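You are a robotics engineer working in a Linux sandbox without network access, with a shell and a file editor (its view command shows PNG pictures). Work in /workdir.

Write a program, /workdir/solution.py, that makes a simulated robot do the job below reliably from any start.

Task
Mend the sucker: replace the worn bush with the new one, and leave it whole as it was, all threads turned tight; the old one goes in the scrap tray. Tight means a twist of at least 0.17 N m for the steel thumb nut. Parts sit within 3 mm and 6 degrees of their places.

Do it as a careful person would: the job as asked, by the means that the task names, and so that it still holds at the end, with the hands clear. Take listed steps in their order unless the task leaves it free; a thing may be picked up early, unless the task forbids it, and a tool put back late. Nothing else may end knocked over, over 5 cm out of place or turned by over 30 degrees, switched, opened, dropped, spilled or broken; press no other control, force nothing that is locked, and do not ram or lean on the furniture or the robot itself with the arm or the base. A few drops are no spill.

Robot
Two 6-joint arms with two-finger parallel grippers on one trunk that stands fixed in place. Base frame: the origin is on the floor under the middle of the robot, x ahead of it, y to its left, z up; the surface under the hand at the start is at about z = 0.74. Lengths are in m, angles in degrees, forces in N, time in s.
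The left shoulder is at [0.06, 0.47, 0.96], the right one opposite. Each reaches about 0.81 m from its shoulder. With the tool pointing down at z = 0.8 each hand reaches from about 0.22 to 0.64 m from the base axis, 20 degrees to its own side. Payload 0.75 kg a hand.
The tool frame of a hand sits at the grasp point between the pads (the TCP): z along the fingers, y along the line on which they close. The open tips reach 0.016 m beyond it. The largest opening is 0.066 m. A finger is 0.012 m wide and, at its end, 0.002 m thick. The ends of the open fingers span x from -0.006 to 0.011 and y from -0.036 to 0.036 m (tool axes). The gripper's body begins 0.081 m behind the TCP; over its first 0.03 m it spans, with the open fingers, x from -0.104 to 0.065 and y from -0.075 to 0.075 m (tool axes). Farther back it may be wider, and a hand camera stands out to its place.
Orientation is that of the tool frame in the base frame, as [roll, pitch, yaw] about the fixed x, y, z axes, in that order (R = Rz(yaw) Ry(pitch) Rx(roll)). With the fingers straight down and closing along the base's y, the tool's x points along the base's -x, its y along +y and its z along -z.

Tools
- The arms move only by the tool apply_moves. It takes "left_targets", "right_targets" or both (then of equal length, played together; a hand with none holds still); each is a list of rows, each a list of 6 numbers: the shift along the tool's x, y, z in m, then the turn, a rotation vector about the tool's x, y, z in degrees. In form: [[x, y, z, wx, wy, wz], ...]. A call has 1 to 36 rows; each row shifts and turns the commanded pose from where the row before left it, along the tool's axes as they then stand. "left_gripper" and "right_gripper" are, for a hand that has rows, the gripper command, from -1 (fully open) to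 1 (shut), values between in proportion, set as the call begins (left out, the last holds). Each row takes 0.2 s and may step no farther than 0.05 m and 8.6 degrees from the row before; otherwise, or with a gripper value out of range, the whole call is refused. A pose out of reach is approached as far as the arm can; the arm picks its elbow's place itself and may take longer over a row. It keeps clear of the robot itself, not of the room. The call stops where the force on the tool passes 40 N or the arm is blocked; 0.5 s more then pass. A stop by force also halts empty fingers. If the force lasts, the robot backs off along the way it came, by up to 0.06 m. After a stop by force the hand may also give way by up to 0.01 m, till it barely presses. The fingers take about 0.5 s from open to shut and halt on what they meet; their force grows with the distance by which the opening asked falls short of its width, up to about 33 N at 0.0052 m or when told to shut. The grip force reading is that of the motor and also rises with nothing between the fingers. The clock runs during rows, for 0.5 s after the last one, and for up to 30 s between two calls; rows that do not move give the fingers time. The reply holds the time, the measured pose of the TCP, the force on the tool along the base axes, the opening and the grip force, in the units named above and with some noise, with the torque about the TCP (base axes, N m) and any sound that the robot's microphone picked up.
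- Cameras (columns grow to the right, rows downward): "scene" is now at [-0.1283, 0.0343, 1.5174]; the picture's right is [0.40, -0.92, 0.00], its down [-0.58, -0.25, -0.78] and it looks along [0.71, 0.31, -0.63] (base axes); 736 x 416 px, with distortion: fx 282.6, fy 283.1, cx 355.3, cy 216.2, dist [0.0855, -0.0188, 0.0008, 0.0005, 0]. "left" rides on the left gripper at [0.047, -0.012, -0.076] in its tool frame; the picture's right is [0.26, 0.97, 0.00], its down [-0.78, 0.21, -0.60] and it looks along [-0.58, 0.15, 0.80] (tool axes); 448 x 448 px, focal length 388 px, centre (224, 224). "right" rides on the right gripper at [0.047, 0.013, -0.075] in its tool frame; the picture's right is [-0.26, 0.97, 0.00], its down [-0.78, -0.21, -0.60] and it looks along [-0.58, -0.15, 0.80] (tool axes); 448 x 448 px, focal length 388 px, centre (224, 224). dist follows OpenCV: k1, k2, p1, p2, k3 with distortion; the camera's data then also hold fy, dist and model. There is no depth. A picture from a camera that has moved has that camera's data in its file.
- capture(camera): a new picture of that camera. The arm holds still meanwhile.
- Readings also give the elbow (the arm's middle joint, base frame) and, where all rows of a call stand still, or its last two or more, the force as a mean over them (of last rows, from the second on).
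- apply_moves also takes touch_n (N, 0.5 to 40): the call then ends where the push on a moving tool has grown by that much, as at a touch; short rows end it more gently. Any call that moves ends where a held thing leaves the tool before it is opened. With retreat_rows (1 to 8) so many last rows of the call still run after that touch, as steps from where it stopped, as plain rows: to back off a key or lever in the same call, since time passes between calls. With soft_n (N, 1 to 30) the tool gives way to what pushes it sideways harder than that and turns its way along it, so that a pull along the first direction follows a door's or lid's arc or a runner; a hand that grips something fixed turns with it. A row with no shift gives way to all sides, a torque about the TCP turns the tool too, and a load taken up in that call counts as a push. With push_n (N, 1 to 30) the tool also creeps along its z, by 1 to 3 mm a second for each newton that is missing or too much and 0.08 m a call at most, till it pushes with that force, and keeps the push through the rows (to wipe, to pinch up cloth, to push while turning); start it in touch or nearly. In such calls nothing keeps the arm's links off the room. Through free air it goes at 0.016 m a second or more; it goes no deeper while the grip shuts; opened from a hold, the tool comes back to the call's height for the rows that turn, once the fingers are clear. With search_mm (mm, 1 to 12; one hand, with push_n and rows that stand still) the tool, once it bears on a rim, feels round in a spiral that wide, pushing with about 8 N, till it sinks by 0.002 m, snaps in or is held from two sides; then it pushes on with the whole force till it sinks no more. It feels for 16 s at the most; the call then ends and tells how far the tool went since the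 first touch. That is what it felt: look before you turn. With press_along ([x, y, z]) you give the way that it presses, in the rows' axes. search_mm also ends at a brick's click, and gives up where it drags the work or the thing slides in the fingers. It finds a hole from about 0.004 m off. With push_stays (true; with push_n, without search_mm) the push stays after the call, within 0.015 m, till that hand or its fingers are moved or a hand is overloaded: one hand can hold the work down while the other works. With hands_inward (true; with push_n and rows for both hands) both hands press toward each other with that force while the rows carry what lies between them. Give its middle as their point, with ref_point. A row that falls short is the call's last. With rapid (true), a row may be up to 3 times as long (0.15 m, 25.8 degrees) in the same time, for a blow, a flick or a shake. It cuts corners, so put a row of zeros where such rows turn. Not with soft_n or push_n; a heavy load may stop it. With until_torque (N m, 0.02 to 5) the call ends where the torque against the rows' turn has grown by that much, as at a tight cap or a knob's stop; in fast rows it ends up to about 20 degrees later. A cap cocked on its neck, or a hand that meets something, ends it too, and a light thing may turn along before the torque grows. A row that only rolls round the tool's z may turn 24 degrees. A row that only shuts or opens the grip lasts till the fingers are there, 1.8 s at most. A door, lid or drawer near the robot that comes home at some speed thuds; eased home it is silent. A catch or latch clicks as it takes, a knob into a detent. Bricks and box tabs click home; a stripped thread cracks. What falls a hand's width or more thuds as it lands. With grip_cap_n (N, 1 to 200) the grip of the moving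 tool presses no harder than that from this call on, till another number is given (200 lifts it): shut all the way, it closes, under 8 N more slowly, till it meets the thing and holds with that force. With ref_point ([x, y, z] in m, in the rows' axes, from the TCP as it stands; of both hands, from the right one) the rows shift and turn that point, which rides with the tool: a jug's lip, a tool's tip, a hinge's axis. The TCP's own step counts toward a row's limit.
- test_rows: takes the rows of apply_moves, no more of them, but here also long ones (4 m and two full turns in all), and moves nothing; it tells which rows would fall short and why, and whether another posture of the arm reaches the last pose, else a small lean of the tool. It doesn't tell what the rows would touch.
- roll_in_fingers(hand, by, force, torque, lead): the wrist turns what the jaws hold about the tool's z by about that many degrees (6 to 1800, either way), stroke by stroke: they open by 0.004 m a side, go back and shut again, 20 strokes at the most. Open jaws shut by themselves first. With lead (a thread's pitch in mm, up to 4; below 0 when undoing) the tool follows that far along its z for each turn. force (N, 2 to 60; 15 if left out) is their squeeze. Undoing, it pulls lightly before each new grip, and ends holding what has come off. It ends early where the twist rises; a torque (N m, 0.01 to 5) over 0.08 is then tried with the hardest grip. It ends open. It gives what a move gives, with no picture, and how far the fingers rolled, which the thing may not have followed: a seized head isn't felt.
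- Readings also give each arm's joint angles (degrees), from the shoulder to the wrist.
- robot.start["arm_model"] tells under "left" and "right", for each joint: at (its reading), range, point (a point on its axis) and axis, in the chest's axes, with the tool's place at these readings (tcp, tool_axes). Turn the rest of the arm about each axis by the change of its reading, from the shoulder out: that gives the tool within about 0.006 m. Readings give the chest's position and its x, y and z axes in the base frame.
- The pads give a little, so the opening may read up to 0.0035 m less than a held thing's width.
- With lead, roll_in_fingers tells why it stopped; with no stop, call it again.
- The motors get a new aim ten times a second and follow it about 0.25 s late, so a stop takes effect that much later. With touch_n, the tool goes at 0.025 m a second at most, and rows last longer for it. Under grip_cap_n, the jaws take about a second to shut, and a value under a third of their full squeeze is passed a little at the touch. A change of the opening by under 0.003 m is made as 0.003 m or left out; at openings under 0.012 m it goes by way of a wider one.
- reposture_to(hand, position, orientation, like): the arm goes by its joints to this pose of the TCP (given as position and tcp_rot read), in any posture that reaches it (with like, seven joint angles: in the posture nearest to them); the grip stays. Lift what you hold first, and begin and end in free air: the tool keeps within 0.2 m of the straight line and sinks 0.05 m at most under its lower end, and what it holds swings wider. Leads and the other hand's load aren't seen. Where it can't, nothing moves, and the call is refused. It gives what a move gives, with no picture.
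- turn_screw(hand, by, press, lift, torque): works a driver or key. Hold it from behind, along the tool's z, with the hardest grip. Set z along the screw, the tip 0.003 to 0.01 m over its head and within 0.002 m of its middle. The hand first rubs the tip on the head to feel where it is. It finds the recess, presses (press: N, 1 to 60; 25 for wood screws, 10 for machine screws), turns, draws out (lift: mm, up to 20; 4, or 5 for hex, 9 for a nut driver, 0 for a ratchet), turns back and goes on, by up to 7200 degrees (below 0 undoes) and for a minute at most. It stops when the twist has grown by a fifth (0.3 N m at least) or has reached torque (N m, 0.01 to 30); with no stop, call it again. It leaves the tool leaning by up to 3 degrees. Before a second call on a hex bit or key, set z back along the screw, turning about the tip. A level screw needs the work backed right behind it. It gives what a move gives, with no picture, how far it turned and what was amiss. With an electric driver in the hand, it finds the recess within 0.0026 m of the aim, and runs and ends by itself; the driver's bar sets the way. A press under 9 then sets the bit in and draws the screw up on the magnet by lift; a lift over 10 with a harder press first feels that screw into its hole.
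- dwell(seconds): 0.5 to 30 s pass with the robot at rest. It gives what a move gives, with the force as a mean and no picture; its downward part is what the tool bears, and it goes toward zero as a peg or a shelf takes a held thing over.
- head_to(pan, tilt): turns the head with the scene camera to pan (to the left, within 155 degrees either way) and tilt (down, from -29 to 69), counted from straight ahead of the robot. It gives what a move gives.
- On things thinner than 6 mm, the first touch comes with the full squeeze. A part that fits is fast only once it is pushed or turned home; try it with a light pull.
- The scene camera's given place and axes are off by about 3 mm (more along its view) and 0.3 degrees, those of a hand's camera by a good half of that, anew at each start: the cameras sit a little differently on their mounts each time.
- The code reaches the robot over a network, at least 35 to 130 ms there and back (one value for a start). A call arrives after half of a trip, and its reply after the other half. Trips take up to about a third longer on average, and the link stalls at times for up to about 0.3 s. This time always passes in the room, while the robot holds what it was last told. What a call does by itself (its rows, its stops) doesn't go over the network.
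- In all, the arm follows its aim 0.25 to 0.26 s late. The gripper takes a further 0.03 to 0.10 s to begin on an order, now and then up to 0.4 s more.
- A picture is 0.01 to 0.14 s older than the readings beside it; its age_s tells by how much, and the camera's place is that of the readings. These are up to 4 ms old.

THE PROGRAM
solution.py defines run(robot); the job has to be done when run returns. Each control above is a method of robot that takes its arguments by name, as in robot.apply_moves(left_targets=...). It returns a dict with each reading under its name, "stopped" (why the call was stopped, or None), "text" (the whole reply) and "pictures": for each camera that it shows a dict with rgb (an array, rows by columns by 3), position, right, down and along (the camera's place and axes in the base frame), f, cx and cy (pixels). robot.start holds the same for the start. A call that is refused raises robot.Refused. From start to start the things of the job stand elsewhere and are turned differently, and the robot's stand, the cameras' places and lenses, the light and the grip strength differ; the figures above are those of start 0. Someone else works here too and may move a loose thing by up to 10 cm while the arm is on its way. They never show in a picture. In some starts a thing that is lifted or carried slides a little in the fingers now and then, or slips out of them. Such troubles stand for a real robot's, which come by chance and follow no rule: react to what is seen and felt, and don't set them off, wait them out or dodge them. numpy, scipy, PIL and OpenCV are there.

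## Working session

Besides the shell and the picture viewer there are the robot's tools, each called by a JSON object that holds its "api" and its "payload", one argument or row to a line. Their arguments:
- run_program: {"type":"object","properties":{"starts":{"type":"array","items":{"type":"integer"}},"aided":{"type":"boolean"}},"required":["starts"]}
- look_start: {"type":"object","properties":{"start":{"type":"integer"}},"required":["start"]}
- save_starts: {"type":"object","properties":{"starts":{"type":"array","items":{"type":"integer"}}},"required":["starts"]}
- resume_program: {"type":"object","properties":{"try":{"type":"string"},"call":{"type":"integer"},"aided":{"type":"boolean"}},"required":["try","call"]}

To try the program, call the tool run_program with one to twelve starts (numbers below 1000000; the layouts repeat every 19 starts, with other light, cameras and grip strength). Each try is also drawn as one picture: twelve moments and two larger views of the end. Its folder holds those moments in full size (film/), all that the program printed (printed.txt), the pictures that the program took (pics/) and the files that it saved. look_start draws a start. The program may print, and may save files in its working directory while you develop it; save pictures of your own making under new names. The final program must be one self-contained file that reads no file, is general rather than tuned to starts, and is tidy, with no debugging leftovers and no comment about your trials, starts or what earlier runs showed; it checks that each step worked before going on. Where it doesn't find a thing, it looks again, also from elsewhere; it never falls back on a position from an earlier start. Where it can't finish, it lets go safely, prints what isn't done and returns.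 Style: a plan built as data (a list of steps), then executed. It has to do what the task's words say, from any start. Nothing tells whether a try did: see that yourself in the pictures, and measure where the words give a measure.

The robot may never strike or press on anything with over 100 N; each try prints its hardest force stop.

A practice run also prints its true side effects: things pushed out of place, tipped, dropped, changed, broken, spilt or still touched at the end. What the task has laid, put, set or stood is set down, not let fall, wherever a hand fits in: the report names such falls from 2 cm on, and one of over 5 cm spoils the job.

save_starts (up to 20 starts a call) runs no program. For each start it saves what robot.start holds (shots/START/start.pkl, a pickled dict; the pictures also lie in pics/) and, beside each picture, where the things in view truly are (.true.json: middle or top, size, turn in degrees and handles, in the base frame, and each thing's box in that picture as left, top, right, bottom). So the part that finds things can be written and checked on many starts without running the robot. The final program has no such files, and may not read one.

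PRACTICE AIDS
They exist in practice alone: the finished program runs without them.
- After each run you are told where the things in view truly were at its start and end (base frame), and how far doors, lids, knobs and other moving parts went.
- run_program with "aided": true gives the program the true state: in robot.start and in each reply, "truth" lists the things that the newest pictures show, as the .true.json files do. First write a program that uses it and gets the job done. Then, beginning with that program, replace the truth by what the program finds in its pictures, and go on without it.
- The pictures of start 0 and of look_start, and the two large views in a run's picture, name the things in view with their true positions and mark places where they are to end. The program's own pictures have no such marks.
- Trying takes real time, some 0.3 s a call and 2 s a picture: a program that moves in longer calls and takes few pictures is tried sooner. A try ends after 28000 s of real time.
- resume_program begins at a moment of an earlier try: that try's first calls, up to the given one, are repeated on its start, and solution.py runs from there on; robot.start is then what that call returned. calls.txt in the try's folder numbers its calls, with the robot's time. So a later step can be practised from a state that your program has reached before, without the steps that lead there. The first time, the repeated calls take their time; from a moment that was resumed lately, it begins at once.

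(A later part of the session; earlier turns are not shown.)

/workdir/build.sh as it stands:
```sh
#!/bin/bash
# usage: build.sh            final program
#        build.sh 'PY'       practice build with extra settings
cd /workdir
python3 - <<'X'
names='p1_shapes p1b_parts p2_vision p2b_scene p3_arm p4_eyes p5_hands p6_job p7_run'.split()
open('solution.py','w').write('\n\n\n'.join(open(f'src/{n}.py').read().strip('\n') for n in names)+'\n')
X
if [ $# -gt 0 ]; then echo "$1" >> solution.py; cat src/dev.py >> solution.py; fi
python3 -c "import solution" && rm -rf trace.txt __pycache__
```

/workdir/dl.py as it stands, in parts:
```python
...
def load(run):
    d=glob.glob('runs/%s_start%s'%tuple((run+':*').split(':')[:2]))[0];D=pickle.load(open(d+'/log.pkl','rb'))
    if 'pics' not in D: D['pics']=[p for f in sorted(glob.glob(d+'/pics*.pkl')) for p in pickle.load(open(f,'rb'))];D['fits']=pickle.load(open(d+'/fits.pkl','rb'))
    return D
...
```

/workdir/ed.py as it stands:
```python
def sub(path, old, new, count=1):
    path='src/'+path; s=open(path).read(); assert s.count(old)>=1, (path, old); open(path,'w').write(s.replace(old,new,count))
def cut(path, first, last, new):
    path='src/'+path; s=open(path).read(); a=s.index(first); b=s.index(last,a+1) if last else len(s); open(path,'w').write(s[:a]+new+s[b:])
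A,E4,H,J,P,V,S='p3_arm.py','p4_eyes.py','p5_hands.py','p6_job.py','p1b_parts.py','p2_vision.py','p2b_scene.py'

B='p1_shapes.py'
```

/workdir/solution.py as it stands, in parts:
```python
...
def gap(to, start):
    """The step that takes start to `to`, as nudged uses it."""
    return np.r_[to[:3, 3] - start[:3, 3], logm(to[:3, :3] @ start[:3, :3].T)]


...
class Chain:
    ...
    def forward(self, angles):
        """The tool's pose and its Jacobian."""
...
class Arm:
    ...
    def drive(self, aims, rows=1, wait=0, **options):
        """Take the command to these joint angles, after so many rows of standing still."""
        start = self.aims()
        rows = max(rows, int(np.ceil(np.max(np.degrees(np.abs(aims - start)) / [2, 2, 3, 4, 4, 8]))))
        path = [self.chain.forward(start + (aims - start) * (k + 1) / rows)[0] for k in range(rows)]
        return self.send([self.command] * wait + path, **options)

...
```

{"api": "run_program", "payload": {
  "starts": [305,306,307,308,309,310,311,312,313,314,315,316],
  "aided": false
}}

```text
start 305: the program ran to its end; ended at 1243 s after 982 calls; force stops 1, the hardest at 40 N; side effects: none; picture: runs/094_start305/film.png
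truly, at the start (base frame, m): sucker piston middle [0.54, 0.17, 0.802], turned -90.0 degrees; new bush middle [0.515, 0.053, 0.755], turned 96.0 degrees; blue cover plate middle [0.54, 0.17, 0.804], turned -90.0 degrees; white spacer ring middle [0.54, 0.17, 0.832], turned -90.0 degrees; steel thumb nut middle [0.54, 0.215, 0.814], turned -90.0 degrees; steel thumb nut middle [0.54, 0.125, 0.814], turned -90.0 degrees; red sucker cup middle [0.54, 0.17, 0.847], turned -90.0 degrees; worn bush middle [0.54, 0.17, 0.793], turned -90.0 degrees; scrap tray top [0.27, -0.11, 0.744], turned -101.0 degrees; scrap tray middle [0.27, -0.11, 0.752], turned -101.0 degrees
truly, at the end (base frame, m): sucker piston middle [0.54, 0.17, 0.802], turned -86.0 degrees; new bush middle [0.541, 0.169, 0.793], turned 101.0 degrees; blue cover plate middle [0.54, 0.17, 0.804], turned -90.0 degrees; white spacer ring middle [0.54, 0.17, 0.832], turned -89.0 degrees; steel thumb nut middle [0.54, 0.215, 0.814], turned -128.0 degrees; steel thumb nut middle [0.54, 0.125, 0.814], turned -104.0 degrees; red sucker cup middle [0.54, 0.17, 0.847], turned -89.0 degrees; worn bush middle [0.268, -0.11, 0.759], turned -120.0 degrees; scrap tray top [0.27, -0.11, 0.744], turned -101.0 degrees; scrap tray middle [0.27, -0.11, 0.752], turned -101.0 degrees
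The sucker is mended, and the worn bush is in the scrap tray.

start 306: the program ran to its end; ended at 1225 s after 941 calls; force stops 1, the hardest at 40 N; side effects: none; picture: runs/094_start306/film.png
truly, at the start (base frame, m): new bush middle [0.337, 0.218, 0.755], turned -172.0 degrees; blue cover plate middle [0.509, 0.255, 0.804], turned -45.0 degrees; steel thumb nut middle [0.477, 0.286, 0.814], turned -45.0 degrees; steel thumb nut middle [0.541, 0.223, 0.814], turned -45.0 degrees; red sucker cup middle [0.509, 0.255, 0.847], turned -45.0 degrees; worn bush middle [0.509, 0.255, 0.793], turned -45.0 degrees; scrap tray top [0.516, -0.134, 0.744], turned -56.0 degrees; scrap tray middle [0.516, -0.134, 0.752], turned -56.0 degrees
truly, at the end (base frame, m): sucker piston middle [0.51, 0.255, 0.802], turned -34.0 degrees; new bush middle [0.51, 0.255, 0.793], turned -159.0 degrees; blue cover plate middle [0.51, 0.254, 0.804], turned -45.0 degrees; white spacer ring middle [0.51, 0.255, 0.832], turned -42.0 degrees; steel thumb nut middle [0.477, 0.286, 0.814], turned -78.0 degrees; steel thumb nut middle [0.541, 0.223, 0.814], turned -83.0 degrees; red sucker cup middle [0.51, 0.255, 0.847], turned -44.0 degrees; worn bush middle [0.508, -0.135, 0.759], turned -91.0 degrees; scrap tray top [0.516, -0.134, 0.744], turned -56.0 degrees; scrap tray middle [0.516, -0.134, 0.752], turned -56.0 degrees; leaflet middle [0.746, 0.384, 0.873], turned -57.0 degrees
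The sucker is mended, and the worn bush is in the scrap tray.

start 307: the program ran to its end; ended at 1524 s after 1206 calls; force stops 1, the hardest at 40 N; side effects: none; picture: runs/094_start307/film.png
truly, at the start (base frame, m): sucker piston middle [0.54, 0.12, 0.802], turned -90.0 degrees; new bush middle [0.574, 0.238, 0.755], turned -24.0 degrees; blue cover plate middle [0.54, 0.12, 0.804], turned -90.0 degrees; white spacer ring middle [0.54, 0.12, 0.832], turned -90.0 degrees; steel thumb nut middle [0.54, 0.165, 0.814], turned -90.0 degrees; steel thumb nut middle [0.54, 0.075, 0.814], turned -90.0 degrees; red sucker cup middle [0.54, 0.12, 0.847], turned -90.0 degrees; worn bush middle [0.54, 0.12, 0.793], turned -90.0 degrees; scrap tray top [0.27, -0.16, 0.744], turned -101.0 degrees; scrap tray middle [0.27, -0.16, 0.752], turned -101.0 degrees
truly, at the end (base frame, m): sucker piston middle [0.54, 0.12, 0.802], turned -89.0 degrees; new bush middle [0.54, 0.12, 0.793], turned -2.0 degrees; blue cover plate middle [0.54, 0.12, 0.804], turned -90.0 degrees; white spacer ring middle [0.54, 0.12, 0.832], turned -63.0 degrees; steel thumb nut middle [0.54, 0.165, 0.814], turned -95.0 degrees; steel thumb nut middle [0.54, 0.075, 0.814], turned -75.0 degrees; red sucker cup middle [0.54, 0.12, 0.847], turned -91.0 degrees; worn bush middle [0.276, -0.157, 0.759], turned -111.0 degrees; scrap tray top [0.27, -0.16, 0.744], turned -101.0 degrees; scrap tray middle [0.27, -0.16, 0.752], turned -101.0 degrees
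press piston: the part has left the fingers
The sucker is mended, and the worn bush is in the scrap tray.

start 308: the program ran to its end; ended at 1478 s after 1066 calls; force stops 0; side effects: none; picture: runs/094_start308/film.png
truly, at the start (base frame, m): sucker piston middle [0.54, 0.17, 0.802], turned -90.0 degrees; new bush middle [0.662, 0.236, 0.755], turned -79.0 degrees; blue cover plate middle [0.54, 0.17, 0.804], turned -90.0 degrees; white spacer ring middle [0.54, 0.17, 0.832], turned -90.0 degrees; steel thumb nut middle [0.54, 0.215, 0.814], turned -90.0 degrees; steel thumb nut middle [0.54, 0.125, 0.814], turned -90.0 degrees; red sucker cup middle [0.54, 0.17, 0.847], turned -90.0 degrees; worn bush middle [0.54, 0.17, 0.793], turned -90.0 degrees; scrap tray top [0.27, -0.11, 0.744], turned -101.0 degrees; scrap tray middle [0.27, -0.11, 0.752], turned -101.0 degrees
truly, at the end (base frame, m): sucker piston middle [0.54, 0.17, 0.802], turned -94.0 degrees; new bush middle [0.54, 0.169, 0.793], turned -72.0 degrees; blue cover plate middle [0.541, 0.169, 0.804], turned -90.0 degrees; white spacer ring middle [0.54, 0.17, 0.832], turned -94.0 degrees; steel thumb nut middle [0.54, 0.215, 0.814], turned -129.0 degrees; steel thumb nut middle [0.54, 0.125, 0.814], turned -105.0 degrees; red sucker cup middle [0.54, 0.17, 0.847], turned -89.0 degrees; worn bush middle [0.273, -0.105, 0.759], turned -117.0 degrees; scrap tray top [0.27, -0.11, 0.744], turned -101.0 degrees; scrap tray middle [0.27, -0.11, 0.752], turned -101.0 degrees
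The sucker is mended, and the worn bush is in the scrap tray.

start 309: the program ran to its end; ended at 1420 s after 1026 calls; force stops 0; side effects: none; picture: runs/094_start309/film.png
truly, at the start (base frame, m): sucker piston middle [0.54, 0.17, 0.802], turned -90.0 degrees; new bush middle [0.608, 0.408, 0.755], turned 48.0 degrees; blue cover plate middle [0.54, 0.17, 0.804], turned -90.0 degrees; white spacer ring middle [0.54, 0.17, 0.832], turned -90.0 degrees; steel thumb nut middle [0.54, 0.215, 0.814], turned -90.0 degrees; steel thumb nut middle [0.54, 0.125, 0.814], turned -90.0 degrees; red sucker cup middle [0.54, 0.17, 0.847], turned -90.0 degrees; worn bush middle [0.54, 0.17, 0.793], turned -90.0 degrees; scrap tray top [0.27, -0.11, 0.744], turned -101.0 degrees; scrap tray middle [0.27, -0.11, 0.752], turned -101.0 degrees
truly, at the end (base frame, m): sucker piston middle [0.54, 0.17, 0.802], turned -87.0 degrees; new bush middle [0.54, 0.17, 0.793], turned 17.0 degrees; blue cover plate middle [0.54, 0.17, 0.804], turned -91.0 degrees; white spacer ring middle [0.54, 0.17, 0.832], turned -90.0 degrees; steel thumb nut middle [0.54, 0.215, 0.814], turned -128.0 degrees; steel thumb nut middle [0.54, 0.125, 0.814], turned -105.0 degrees; red sucker cup middle [0.54, 0.17, 0.847], turned -91.0 degrees; worn bush middle [0.269, -0.106, 0.759], turned -118.0 degrees; scrap tray top [0.27, -0.11, 0.744], turned -101.0 degrees; scrap tray middle [0.27, -0.11, 0.752], turned -101.0 degrees
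The sucker is mended, and the worn bush is in the scrap tray.

start 310: the program ran to its end; ended at 1342 s after 1043 calls; force stops 0; side effects: none; picture: runs/094_start310/film.png
truly, at the start (base frame, m): new bush middle [0.599, 0.261, 0.755], turned -88.0 degrees; blue cover plate middle [0.54, 0.17, 0.804], turned -90.0 degrees; steel thumb nut middle [0.54, 0.215, 0.814], turned -90.0 degrees; steel thumb nut middle [0.54, 0.125, 0.814], turned -90.0 degrees; red sucker cup middle [0.54, 0.17, 0.847], turned -90.0 degrees; worn bush middle [0.54, 0.17, 0.793], turned -90.0 degrees; scrap tray top [0.27, -0.11, 0.744], turned -101.0 degrees; scrap tray middle [0.27, -0.11, 0.752], turned -101.0 degrees
truly, at the end (base frame, m): sucker piston middle [0.54, 0.17, 0.802], turned -94.0 degrees; new bush middle [0.541, 0.17, 0.793], turned -136.0 degrees; blue cover plate middle [0.54, 0.17, 0.804], turned -90.0 degrees; white spacer ring middle [0.541, 0.17, 0.832], turned -91.0 degrees; steel thumb nut middle [0.54, 0.215, 0.814], turned -131.0 degrees; steel thumb nut middle [0.54, 0.125, 0.814], turned -71.0 degrees; red sucker cup middle [0.54, 0.17, 0.847], turned -88.0 degrees; worn bush middle [0.27, -0.109, 0.759], turned -119.0 degrees; scrap tray top [0.27, -0.11, 0.744], turned -101.0 degrees; scrap tray middle [0.27, -0.11, 0.752], turned -101.0 degrees
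The sucker is mended, and the worn bush is in the scrap tray.

start 311: the program ran to its end; ended at 1663 s after 1148 calls; force stops 0; side effects: none; picture: runs/094_start311/film.png
truly, at the start (base frame, m): new bush middle [0.596, 0.139, 0.755], turned 74.0 degrees; blue cover plate middle [0.54, 0.17, 0.804], turned -90.0 degrees; white spacer ring middle [0.54, 0.17, 0.832], turned -90.0 degrees; steel thumb nut middle [0.54, 0.215, 0.814], turned -90.0 degrees; steel thumb nut middle [0.54, 0.125, 0.814], turned -90.0 degrees; red sucker cup middle [0.54, 0.17, 0.847], turned -90.0 degrees; worn bush middle [0.54, 0.17, 0.793], turned -90.0 degrees; scrap tray top [0.27, -0.11, 0.744], turned -101.0 degrees; scrap tray middle [0.27, -0.11, 0.752], turned -101.0 degrees
truly, at the end (base frame, m): sucker piston middle [0.54, 0.17, 0.802], turned -91.0 degrees; new bush middle [0.54, 0.17, 0.793], turned 16.0 degrees; blue cover plate middle [0.539, 0.171, 0.804], turned -90.0 degrees; white spacer ring middle [0.541, 0.17, 0.832], turned -90.0 degrees; steel thumb nut middle [0.54, 0.215, 0.814], turned -140.0 degrees; steel thumb nut middle [0.54, 0.125, 0.814], turned -78.0 degrees; red sucker cup middle [0.54, 0.17, 0.847], turned -89.0 degrees; worn bush middle [0.265, -0.108, 0.759], turned -120.0 degrees; scrap tray top [0.27, -0.11, 0.744], turned -101.0 degrees; scrap tray middle [0.27, -0.11, 0.752], turned -101.0 degrees
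The sucker is mended, and the worn bush is in the scrap tray.

start 312: the program ran to its end; ended at 1515 s after 1168 calls; force stops 6, the hardest at 40 N; side effects: none; picture: runs/094_start312/film.png
truly, at the start (base frame, m): sucker piston middle [0.54, 0.12, 0.802], turned -90.0 degrees; new bush middle [0.472, 0.101, 0.755], turned 139.0 degrees; blue cover plate middle [0.54, 0.12, 0.804], turned -90.0 degrees; white spacer ring middle [0.54, 0.12, 0.832], turned -90.0 degrees; steel thumb nut middle [0.54, 0.165, 0.814], turned -90.0 degrees; steel thumb nut middle [0.54, 0.075, 0.814], turned -90.0 degrees; red sucker cup middle [0.54, 0.12, 0.847], turned -90.0 degrees; worn bush middle [0.54, 0.12, 0.793], turned -90.0 degrees; scrap tray top [0.27, -0.16, 0.744], turned -101.0 degrees; scrap tray middle [0.27, -0.16, 0.752], turned -101.0 degrees
truly, at the end (base frame, m): sucker piston middle [0.54, 0.12, 0.802], turned -88.0 degrees; new bush middle [0.54, 0.119, 0.793], turned 117.0 degrees; blue cover plate middle [0.539, 0.12, 0.804], turned -90.0 degrees; white spacer ring middle [0.54, 0.12, 0.832], turned -90.0 degrees; steel thumb nut middle [0.54, 0.165, 0.814], turned -117.0 degrees; steel thumb nut middle [0.54, 0.075, 0.814], turned -46.0 degrees; red sucker cup middle [0.54, 0.12, 0.847], turned -91.0 degrees; worn bush middle [0.268, -0.153, 0.759], turned -96.0 degrees; scrap tray top [0.27, -0.16, 0.744], turned -101.0 degrees; scrap tray middle [0.27, -0.16, 0.752], turned -101.0 degrees
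unscrew second nut: the part has left the fingers
put on new bush: row 1 steps farther than a row can; nothing moved
The sucker is mended, and the worn bush is in the scrap tray.

start 313: the program ran to its end; ended at 1322 s after 1035 calls; force stops 0; side effects: none; picture: runs/094_start313/film.png
truly, at the start (base frame, m): new bush middle [0.372, 0.324, 0.755], turned 66.0 degrees; blue cover plate middle [0.58, 0.255, 0.804], turned -45.0 degrees; steel thumb nut middle [0.548, 0.286, 0.814], turned -45.0 degrees; steel thumb nut middle [0.612, 0.223, 0.814], turned -45.0 degrees; red sucker cup middle [0.58, 0.255, 0.847], turned -45.0 degrees; scrap tray top [0.587, -0.134, 0.744], turned -56.0 degrees; scrap tray middle [0.587, -0.134, 0.752], turned -56.0 degrees; leaflet middle [0.809, 0.366, 0.873], turned -47.0 degrees
truly, at the end (base frame, m): sucker piston middle [0.58, 0.255, 0.802], turned -36.0 degrees; new bush middle [0.58, 0.255, 0.793], turned 69.0 degrees; blue cover plate middle [0.58, 0.254, 0.804], turned -45.0 degrees; white spacer ring middle [0.581, 0.255, 0.832], turned -45.0 degrees; steel thumb nut middle [0.548, 0.286, 0.814], turned -37.0 degrees; steel thumb nut middle [0.612, 0.223, 0.814], turned -69.0 degrees; red sucker cup middle [0.58, 0.255, 0.847], turned -46.0 degrees; worn bush middle [0.591, -0.133, 0.759], turned -103.0 degrees; scrap tray top [0.587, -0.134, 0.744], turned -56.0 degrees; scrap tray middle [0.587, -0.134, 0.752], turned -56.0 degrees
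put on plate: the part has left the fingers
The sucker is mended, and the worn bush is in the scrap tray.

start 314: the program ran to its end; ended at 1614 s after 1126 calls; force stops 0; side effects: none; picture: runs/094_start314/film.png
truly, at the start (base frame, m): new bush middle [0.644, 0.201, 0.755], turned 26.0 degrees; blue cover plate middle [0.54, 0.17, 0.804], turned -90.0 degrees; white spacer ring middle [0.54, 0.17, 0.832], turned -90.0 degrees; steel thumb nut middle [0.54, 0.215, 0.814], turned -90.0 degrees; steel thumb nut middle [0.54, 0.125, 0.814], turned -90.0 degrees; red sucker cup middle [0.54, 0.17, 0.847], turned -90.0 degrees; worn bush middle [0.54, 0.17, 0.793], turned -90.0 degrees; scrap tray top [0.27, -0.11, 0.744], turned -101.0 degrees; scrap tray middle [0.27, -0.11, 0.752], turned -101.0 degrees
truly, at the end (base frame, m): sucker piston middle [0.54, 0.17, 0.802], turned -87.0 degrees; new bush middle [0.54, 0.169, 0.793], turned 178.0 degrees; blue cover plate middle [0.539, 0.169, 0.804], turned -90.0 degrees; white spacer ring middle [0.54, 0.17, 0.832], turned -112.0 degrees; steel thumb nut middle [0.54, 0.215, 0.814], turned -130.0 degrees; steel thumb nut middle [0.54, 0.125, 0.814], turned -106.0 degrees; red sucker cup middle [0.54, 0.17, 0.847], turned -90.0 degrees; worn bush middle [0.266, -0.107, 0.759], turned -117.0 degrees; scrap tray top [0.27, -0.11, 0.744], turned -101.0 degrees; scrap tray middle [0.27, -0.11, 0.752], turned -101.0 degrees
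put on new bush: the part has left the fingers
The sucker is mended, and the worn bush is in the scrap tray.

start 315: the program ran to its end; ended at 1308 s after 1042 calls; force stops 0; side effects: none; picture: runs/094_start315/film.png
truly, at the start (base frame, m): sucker piston middle [0.54, 0.17, 0.802], turned -90.0 degrees; new bush middle [0.601, 0.119, 0.755], turned 163.0 degrees; blue cover plate middle [0.54, 0.17, 0.804], turned -90.0 degrees; white spacer ring middle [0.54, 0.17, 0.832], turned -90.0 degrees; steel thumb nut middle [0.54, 0.215, 0.814], turned -90.0 degrees; steel thumb nut middle [0.54, 0.125, 0.814], turned -90.0 degrees; red sucker cup middle [0.54, 0.17, 0.847], turned -90.0 degrees; worn bush middle [0.54, 0.17, 0.793], turned -90.0 degrees; scrap tray top [0.27, -0.11, 0.744], turned -101.0 degrees; scrap tray middle [0.27, -0.11, 0.752], turned -101.0 degrees
truly, at the end (base frame, m): sucker piston middle [0.54, 0.169, 0.802], turned -87.0 degrees; new bush middle [0.54, 0.169, 0.793], turned 178.0 degrees; blue cover plate middle [0.541, 0.169, 0.804], turned -90.0 degrees; white spacer ring middle [0.541, 0.17, 0.832], turned -89.0 degrees; steel thumb nut middle [0.54, 0.215, 0.814], turned -135.0 degrees; steel thumb nut middle [0.54, 0.125, 0.814], turned -59.0 degrees; red sucker cup middle [0.54, 0.169, 0.847], turned -90.0 degrees; worn bush middle [0.263, -0.101, 0.759], turned -120.0 degrees; scrap tray top [0.27, -0.11, 0.744], turned -101.0 degrees; scrap tray middle [0.27, -0.11, 0.752], turned -101.0 degrees
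take off plate: the part has left the fingers
The sucker is mended, and the worn bush is in the scrap tray.

start 316: the program ran to its end; ended at 1522 s after 1182 calls; force stops 1, the hardest at 40 N; side effects: none; picture: runs/094_start316/film.png
truly, at the start (base frame, m): sucker piston middle [0.54, 0.12, 0.802], turned -90.0 degrees; new bush middle [0.555, 0.252, 0.755], turned 111.0 degrees; blue cover plate middle [0.54, 0.12, 0.804], turned -90.0 degrees; white spacer ring middle [0.54, 0.12, 0.832], turned -90.0 degrees; steel thumb nut middle [0.54, 0.165, 0.814], turned -90.0 degrees; steel thumb nut middle [0.54, 0.075, 0.814], turned -90.0 degrees; red sucker cup middle [0.54, 0.12, 0.847], turned -90.0 degrees; worn bush middle [0.54, 0.12, 0.793], turned -90.0 degrees; scrap tray top [0.27, -0.16, 0.744], turned -101.0 degrees; scrap tray middle [0.27, -0.16, 0.752], turned -101.0 degrees
truly, at the end (base frame, m): sucker piston middle [0.54, 0.12, 0.802], turned -94.0 degrees; new bush middle [0.54, 0.119, 0.793], turned 115.0 degrees; blue cover plate middle [0.539, 0.12, 0.804], turned -90.0 degrees; white spacer ring middle [0.541, 0.12, 0.832], turned -91.0 degrees; steel thumb nut middle [0.54, 0.165, 0.814], turned -131.0 degrees; steel thumb nut middle [0.54, 0.075, 0.814], turned -108.0 degrees; red sucker cup middle [0.54, 0.12, 0.847], turned -92.0 degrees; worn bush middle [0.276, -0.165, 0.759], turned -105.0 degrees; scrap tray top [0.27, -0.16, 0.744], turned -101.0 degrees; scrap tray middle [0.27, -0.16, 0.752], turned -101.0 degrees
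unscrew second nut: the part has left the fingers
The sucker is mended, and the worn bush is in the scrap tray.
```

```bash
cd /workdir; cat > t57.py <<'X'
import glob,pickle,numpy as np,sys
from dl import *
big=[]
for d in sorted(glob.glob('runs/08[237]_*')):
    D=pickle.load(open(d+'/log.pkl','rb'))
    for n,name,kw,r in D['log']:
        rows=np.array(kw.get('left_targets',kw.get('right_targets',[])))
        if name!='apply_moves' or not len(rows): continue
        rot=np.linalg.norm(rows[:,3:],axis=1);pure=np.hypot(rows[:,3],rows[:,4])<1e-3
        k=np.where(~pure,rot,0).argmax()
        if not pure[k] and rot[k]>8.1: big.append((round(rot[k],2),d[5:],n,len(rows),k,rows[k,3:].round(1)))
        if np.linalg.norm(rows[:,:3],axis=1).max()>.04: print('long',d,n,len(rows),np.linalg.norm(rows[:,:3],axis=1).max())
big.sort(key=lambda b:-b[0]);print(len(big));[print(b) for b in big[:12]]
X
python3 t57.py; for s in 269 270 271 272 273 274 275 276 277 278 279 280; do echo -n "$s: "; awk '/#####/{st=$3 $4} /< wrench/{printf "%s %s; ", (st!=last? st:""), $NF; last=st}' runs/087_start$s/trace.txt; echo; done
```

```text
5
(np.float64(8.27), '082_start258', 504, 1, np.int64(0), array([-0.6,  1.3,  8.2]))
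(np.float64(8.19), '082_start252', 83, 1, np.int64(0), array([0. , 1.3, 8.1]))
(np.float64(8.13), '082_start255', 550, 1, np.int64(0), array([0. , 1.2, 8. ]))
(np.float64(8.12), '087_start275', 922, 1, np.int64(0), array([-0.2, -0.1,  8.1]))
(np.float64(8.11), '082_start248', 957, 1, np.int64(0), array([-0.1,  0. ,  8.1]))
269: loosensecond 0.11; loosenfirst 0.16;  0.02; screw_onsecond 0.28; screw_onfirst 0.33; tightensecond 0.31;  0.24;  0.27; tightenfirst 0.30;  0.43; 
270: loosensecond 0.15;  0.05; loosenfirst 0.16;  0.03; screw_onsecond 0.26; screw_onfirst 0.27; tightensecond 0.27;  0.37; tightenfirst 0.28;  0.32; 
271: loosensecond 0.17;  0.06; loosenfirst 0.16;  0.00; screw_onsecond 0.28; screw_onfirst 0.35; tightensecond 0.31;  0.27; tightenfirst 0.30;  0.29; 
272: loosensecond 0.17;  0.01; loosenfirst 0.23;  0.04; screw_onsecond 0.25; screw_onfirst 0.28; tightensecond 0.24;  0.36; tightenfirst 0.33;  0.29; 
273: loosensecond 0.21;  0.11;  0.02; loosenfirst 0.18;  0.04; screw_onsecond 0.32; screw_onfirst 0.31; tightensecond 0.27;  0.31; tightenfirst 0.27;  0.26; 
274: loosensecond 0.13;  0.06; loosenfirst 0.22;  0.05; screw_onsecond 0.29; screw_onfirst 0.26; tightensecond 0.28;  0.30; tightenfirst 0.31;  0.31; 
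275: loosensecond 0.12;  0.06; loosenfirst 0.39;  0.38;  0.01; screw_onsecond 0.31; screw_onfirst 0.32; tightensecond 0.20;  0.32; tightenfirst 0.35;  0.30; 
276: loosensecond 0.18;  0.12;  0.07; loosenfirst 0.36;  0.31;  0.07; screw_onsecond 0.32; screw_onfirst 0.28; tightensecond 0.23;  0.39; tightenfirst 0.33;  0.36; 
277: loosensecond 0.13;  0.04; loosenfirst 0.18;  0.07; screw_onsecond 0.28; screw_onfirst 0.27; tightensecond 0.23;  0.28; tightenfirst 0.30;  0.28; 
278: loosensecond 0.13;  0.09; loosenfirst 0.28;  0.04; screw_onsecond 0.25; screw_onfirst 0.38; tightensecond 0.26;  0.32; tightenfirst 0.32;  0.35; 
279: loosensecond 0.16;  0.05; loosenfirst 0.15;  0.00; screw_onsecond 0.31; screw_onfirst 0.33; tightensecond 0.22;  0.28; tightenfirst 0.32;  0.28; 
280: loosensecond 0.15;  0.00; loosenfirst 0.18;  0.00; screw_onsecond 0.26; screw_onfirst 0.31; tightensecond 0.21;  0.35; tightenfirst 0.30;  0.33; 
```

View /workdir/runs/094_start312/film.png

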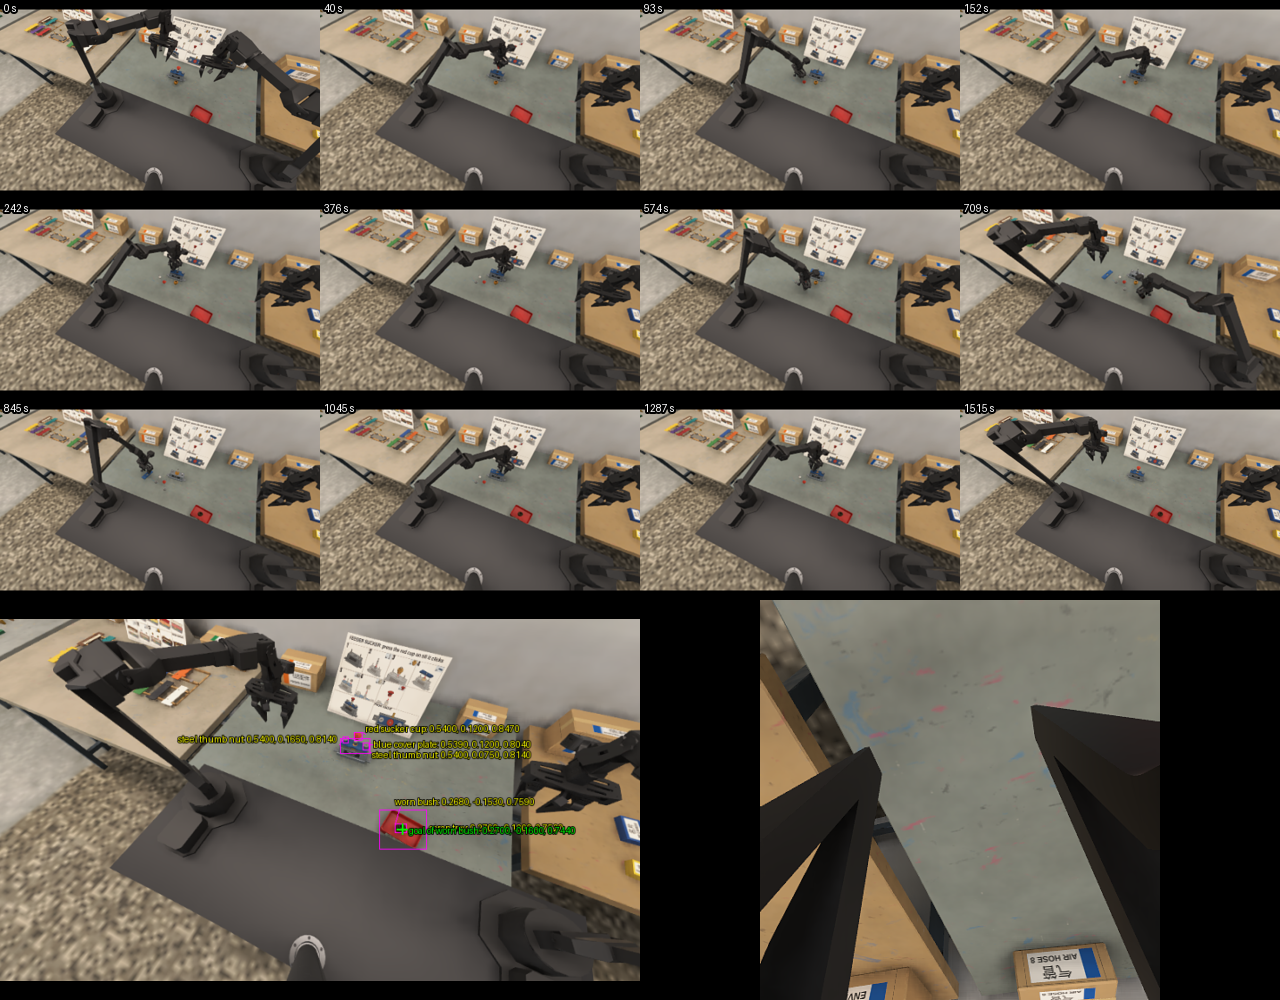

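```bash
cd /workdir && python3 - <<'X'
from ed import *
sub(A,'''        rows = max(rows, int(np.ceil(np.max(np.degrees(np.abs(aims - start)) / [2, 2, 3, 4, 4, 8]))))
''','''        turns = np.r_[np.abs(aims - start), np.linalg.norm(gap(self.chain.forward(aims)[0], self.command)[3:])]
        rows = max(rows, int(np.ceil(np.max(np.degrees(turns) / [2, 2, 3, 4, 4, 8, 8.4]))))
''')
X
./build.sh && cp solution.py final_v6.py && awk 'length>120' solution.py | wc -l; diff final_v5.py final_v6.py; grep -nEi "open\(|pickle|truth|debug|trial|earlier run|start [0-9]|imwrite|TODO" solution.py; grep -n "print(" solution.py; grep -n "#" solution.py; sed -n 1,40p solution.py
```

```text
0
999c999,1000
<         rows = max(rows, int(np.ceil(np.max(np.degrees(np.abs(aims - start)) / [2, 2, 3, 4, 4, 8]))))
---
>         turns = np.r_[np.abs(aims - start), np.linalg.norm(gap(self.chain.forward(aims)[0], self.command)[3:])]
>         rows = max(rows, int(np.ceil(np.max(np.degrees(turns) / [2, 2, 3, 4, 4, 8, 8.4]))))
578:                trial = twist(np.r_[middle * far, np.radians(roll) * sight], middle) @ frame
579:                merit, by = self.best_shift(edges[::1 + len(edges) // 400], trial, reach)
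581:                found.append((merit, pose(expm(np.cross(sight, ray / np.linalg.norm(ray)))) @ trial))
582:        return [trial for _, trial in sorted(found, key=lambda pair: -pair[0])[:4]]
825:    # -- readings and truth
2149:            print(f"the hand is not clear: {trouble}")
2191:            print(f"{title(step, *arguments)}: {trouble}")
2200:            print("Not done:", ", ".join(title(*entry) for entry in PLAN[number:]))
2202:    print("The sucker is mended, and the worn bush is in the scrap tray.")
26:# ---------------------------------------------------------------- poses
91:# ---------------------------------------------------------------- shapes
92:# A shape tells which points are inside it, and lists its edges as rows (point, direction).
93:# Its pieces are the corners of convex bodies that make up its silhouette.
221:# ---------------------------------------------------------------- colours
254:# ---------------------------------------------------------------- the sucker and its parts
255:# The sucker's frame: on the bench under the piston, x along the cover plate, the label facing -y.
256:# A part's frame: at the middle of its foot.
270:# The tilts of its axis at which a shape can lie on the bench.
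273:# What the hand has to keep clear of: (x, y, half length, half width, rounding, top).
281:# The fingers open so much wider than a part. A crowded bush is taken by its neck, a crowded plate
282:# near an end or by the web between its middle hole and a side.
404:# ---------------------------------------------------------------- fitting shapes to a picture
651:# ---------------------------------------------------------------- the scene camera
717:# ---------------------------------------------------------------- the arm
825:    # -- readings and truth
886:    # -- moving
1090:# ---------------------------------------------------------------- what is where
1393:# ---------------------------------------------------------------- handling the parts
1844:# ---------------------------------------------------------------- the steps of the job
1845:# Each step goes on from whatever state it finds, so that it can be tried again.
"""Mend the sucker: strip it, swap the worn bush for the new one, and build it up again.

Lengths are in mm. The arm's readings are corrected by fitting edge models of the sucker and its
parts to the hand camera's pictures; contact is told by the hand falling behind its command.
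"""
import copy
import itertools

import cv2
import numpy as np
from scipy.spatial.transform import Rotation

TABLE = 740.0
UP = np.array([0.0, 0.0, 1.0])
PADS, TIPS = np.array([2.0, 0.0, 12.0]), np.array([2.9, 0.0, 16.0])


class Trouble(Exception):
    """A step could not be done."""


class Slip(Trouble):
    """The part has left the fingers."""


# ---------------------------------------------------------------- poses

def pose(rot=np.eye(3), at=(0, 0, 0)):
    out = np.eye(4)
    out[:3, :3], out[:3, 3] = rot, at
    return out


def shift(x=0.0, y=0.0, z=0.0):
    return pose(at=(x, y, z))


def expm(vector):
    return cv2.Rodrigues(np.asarray(vector, float))[0]
```

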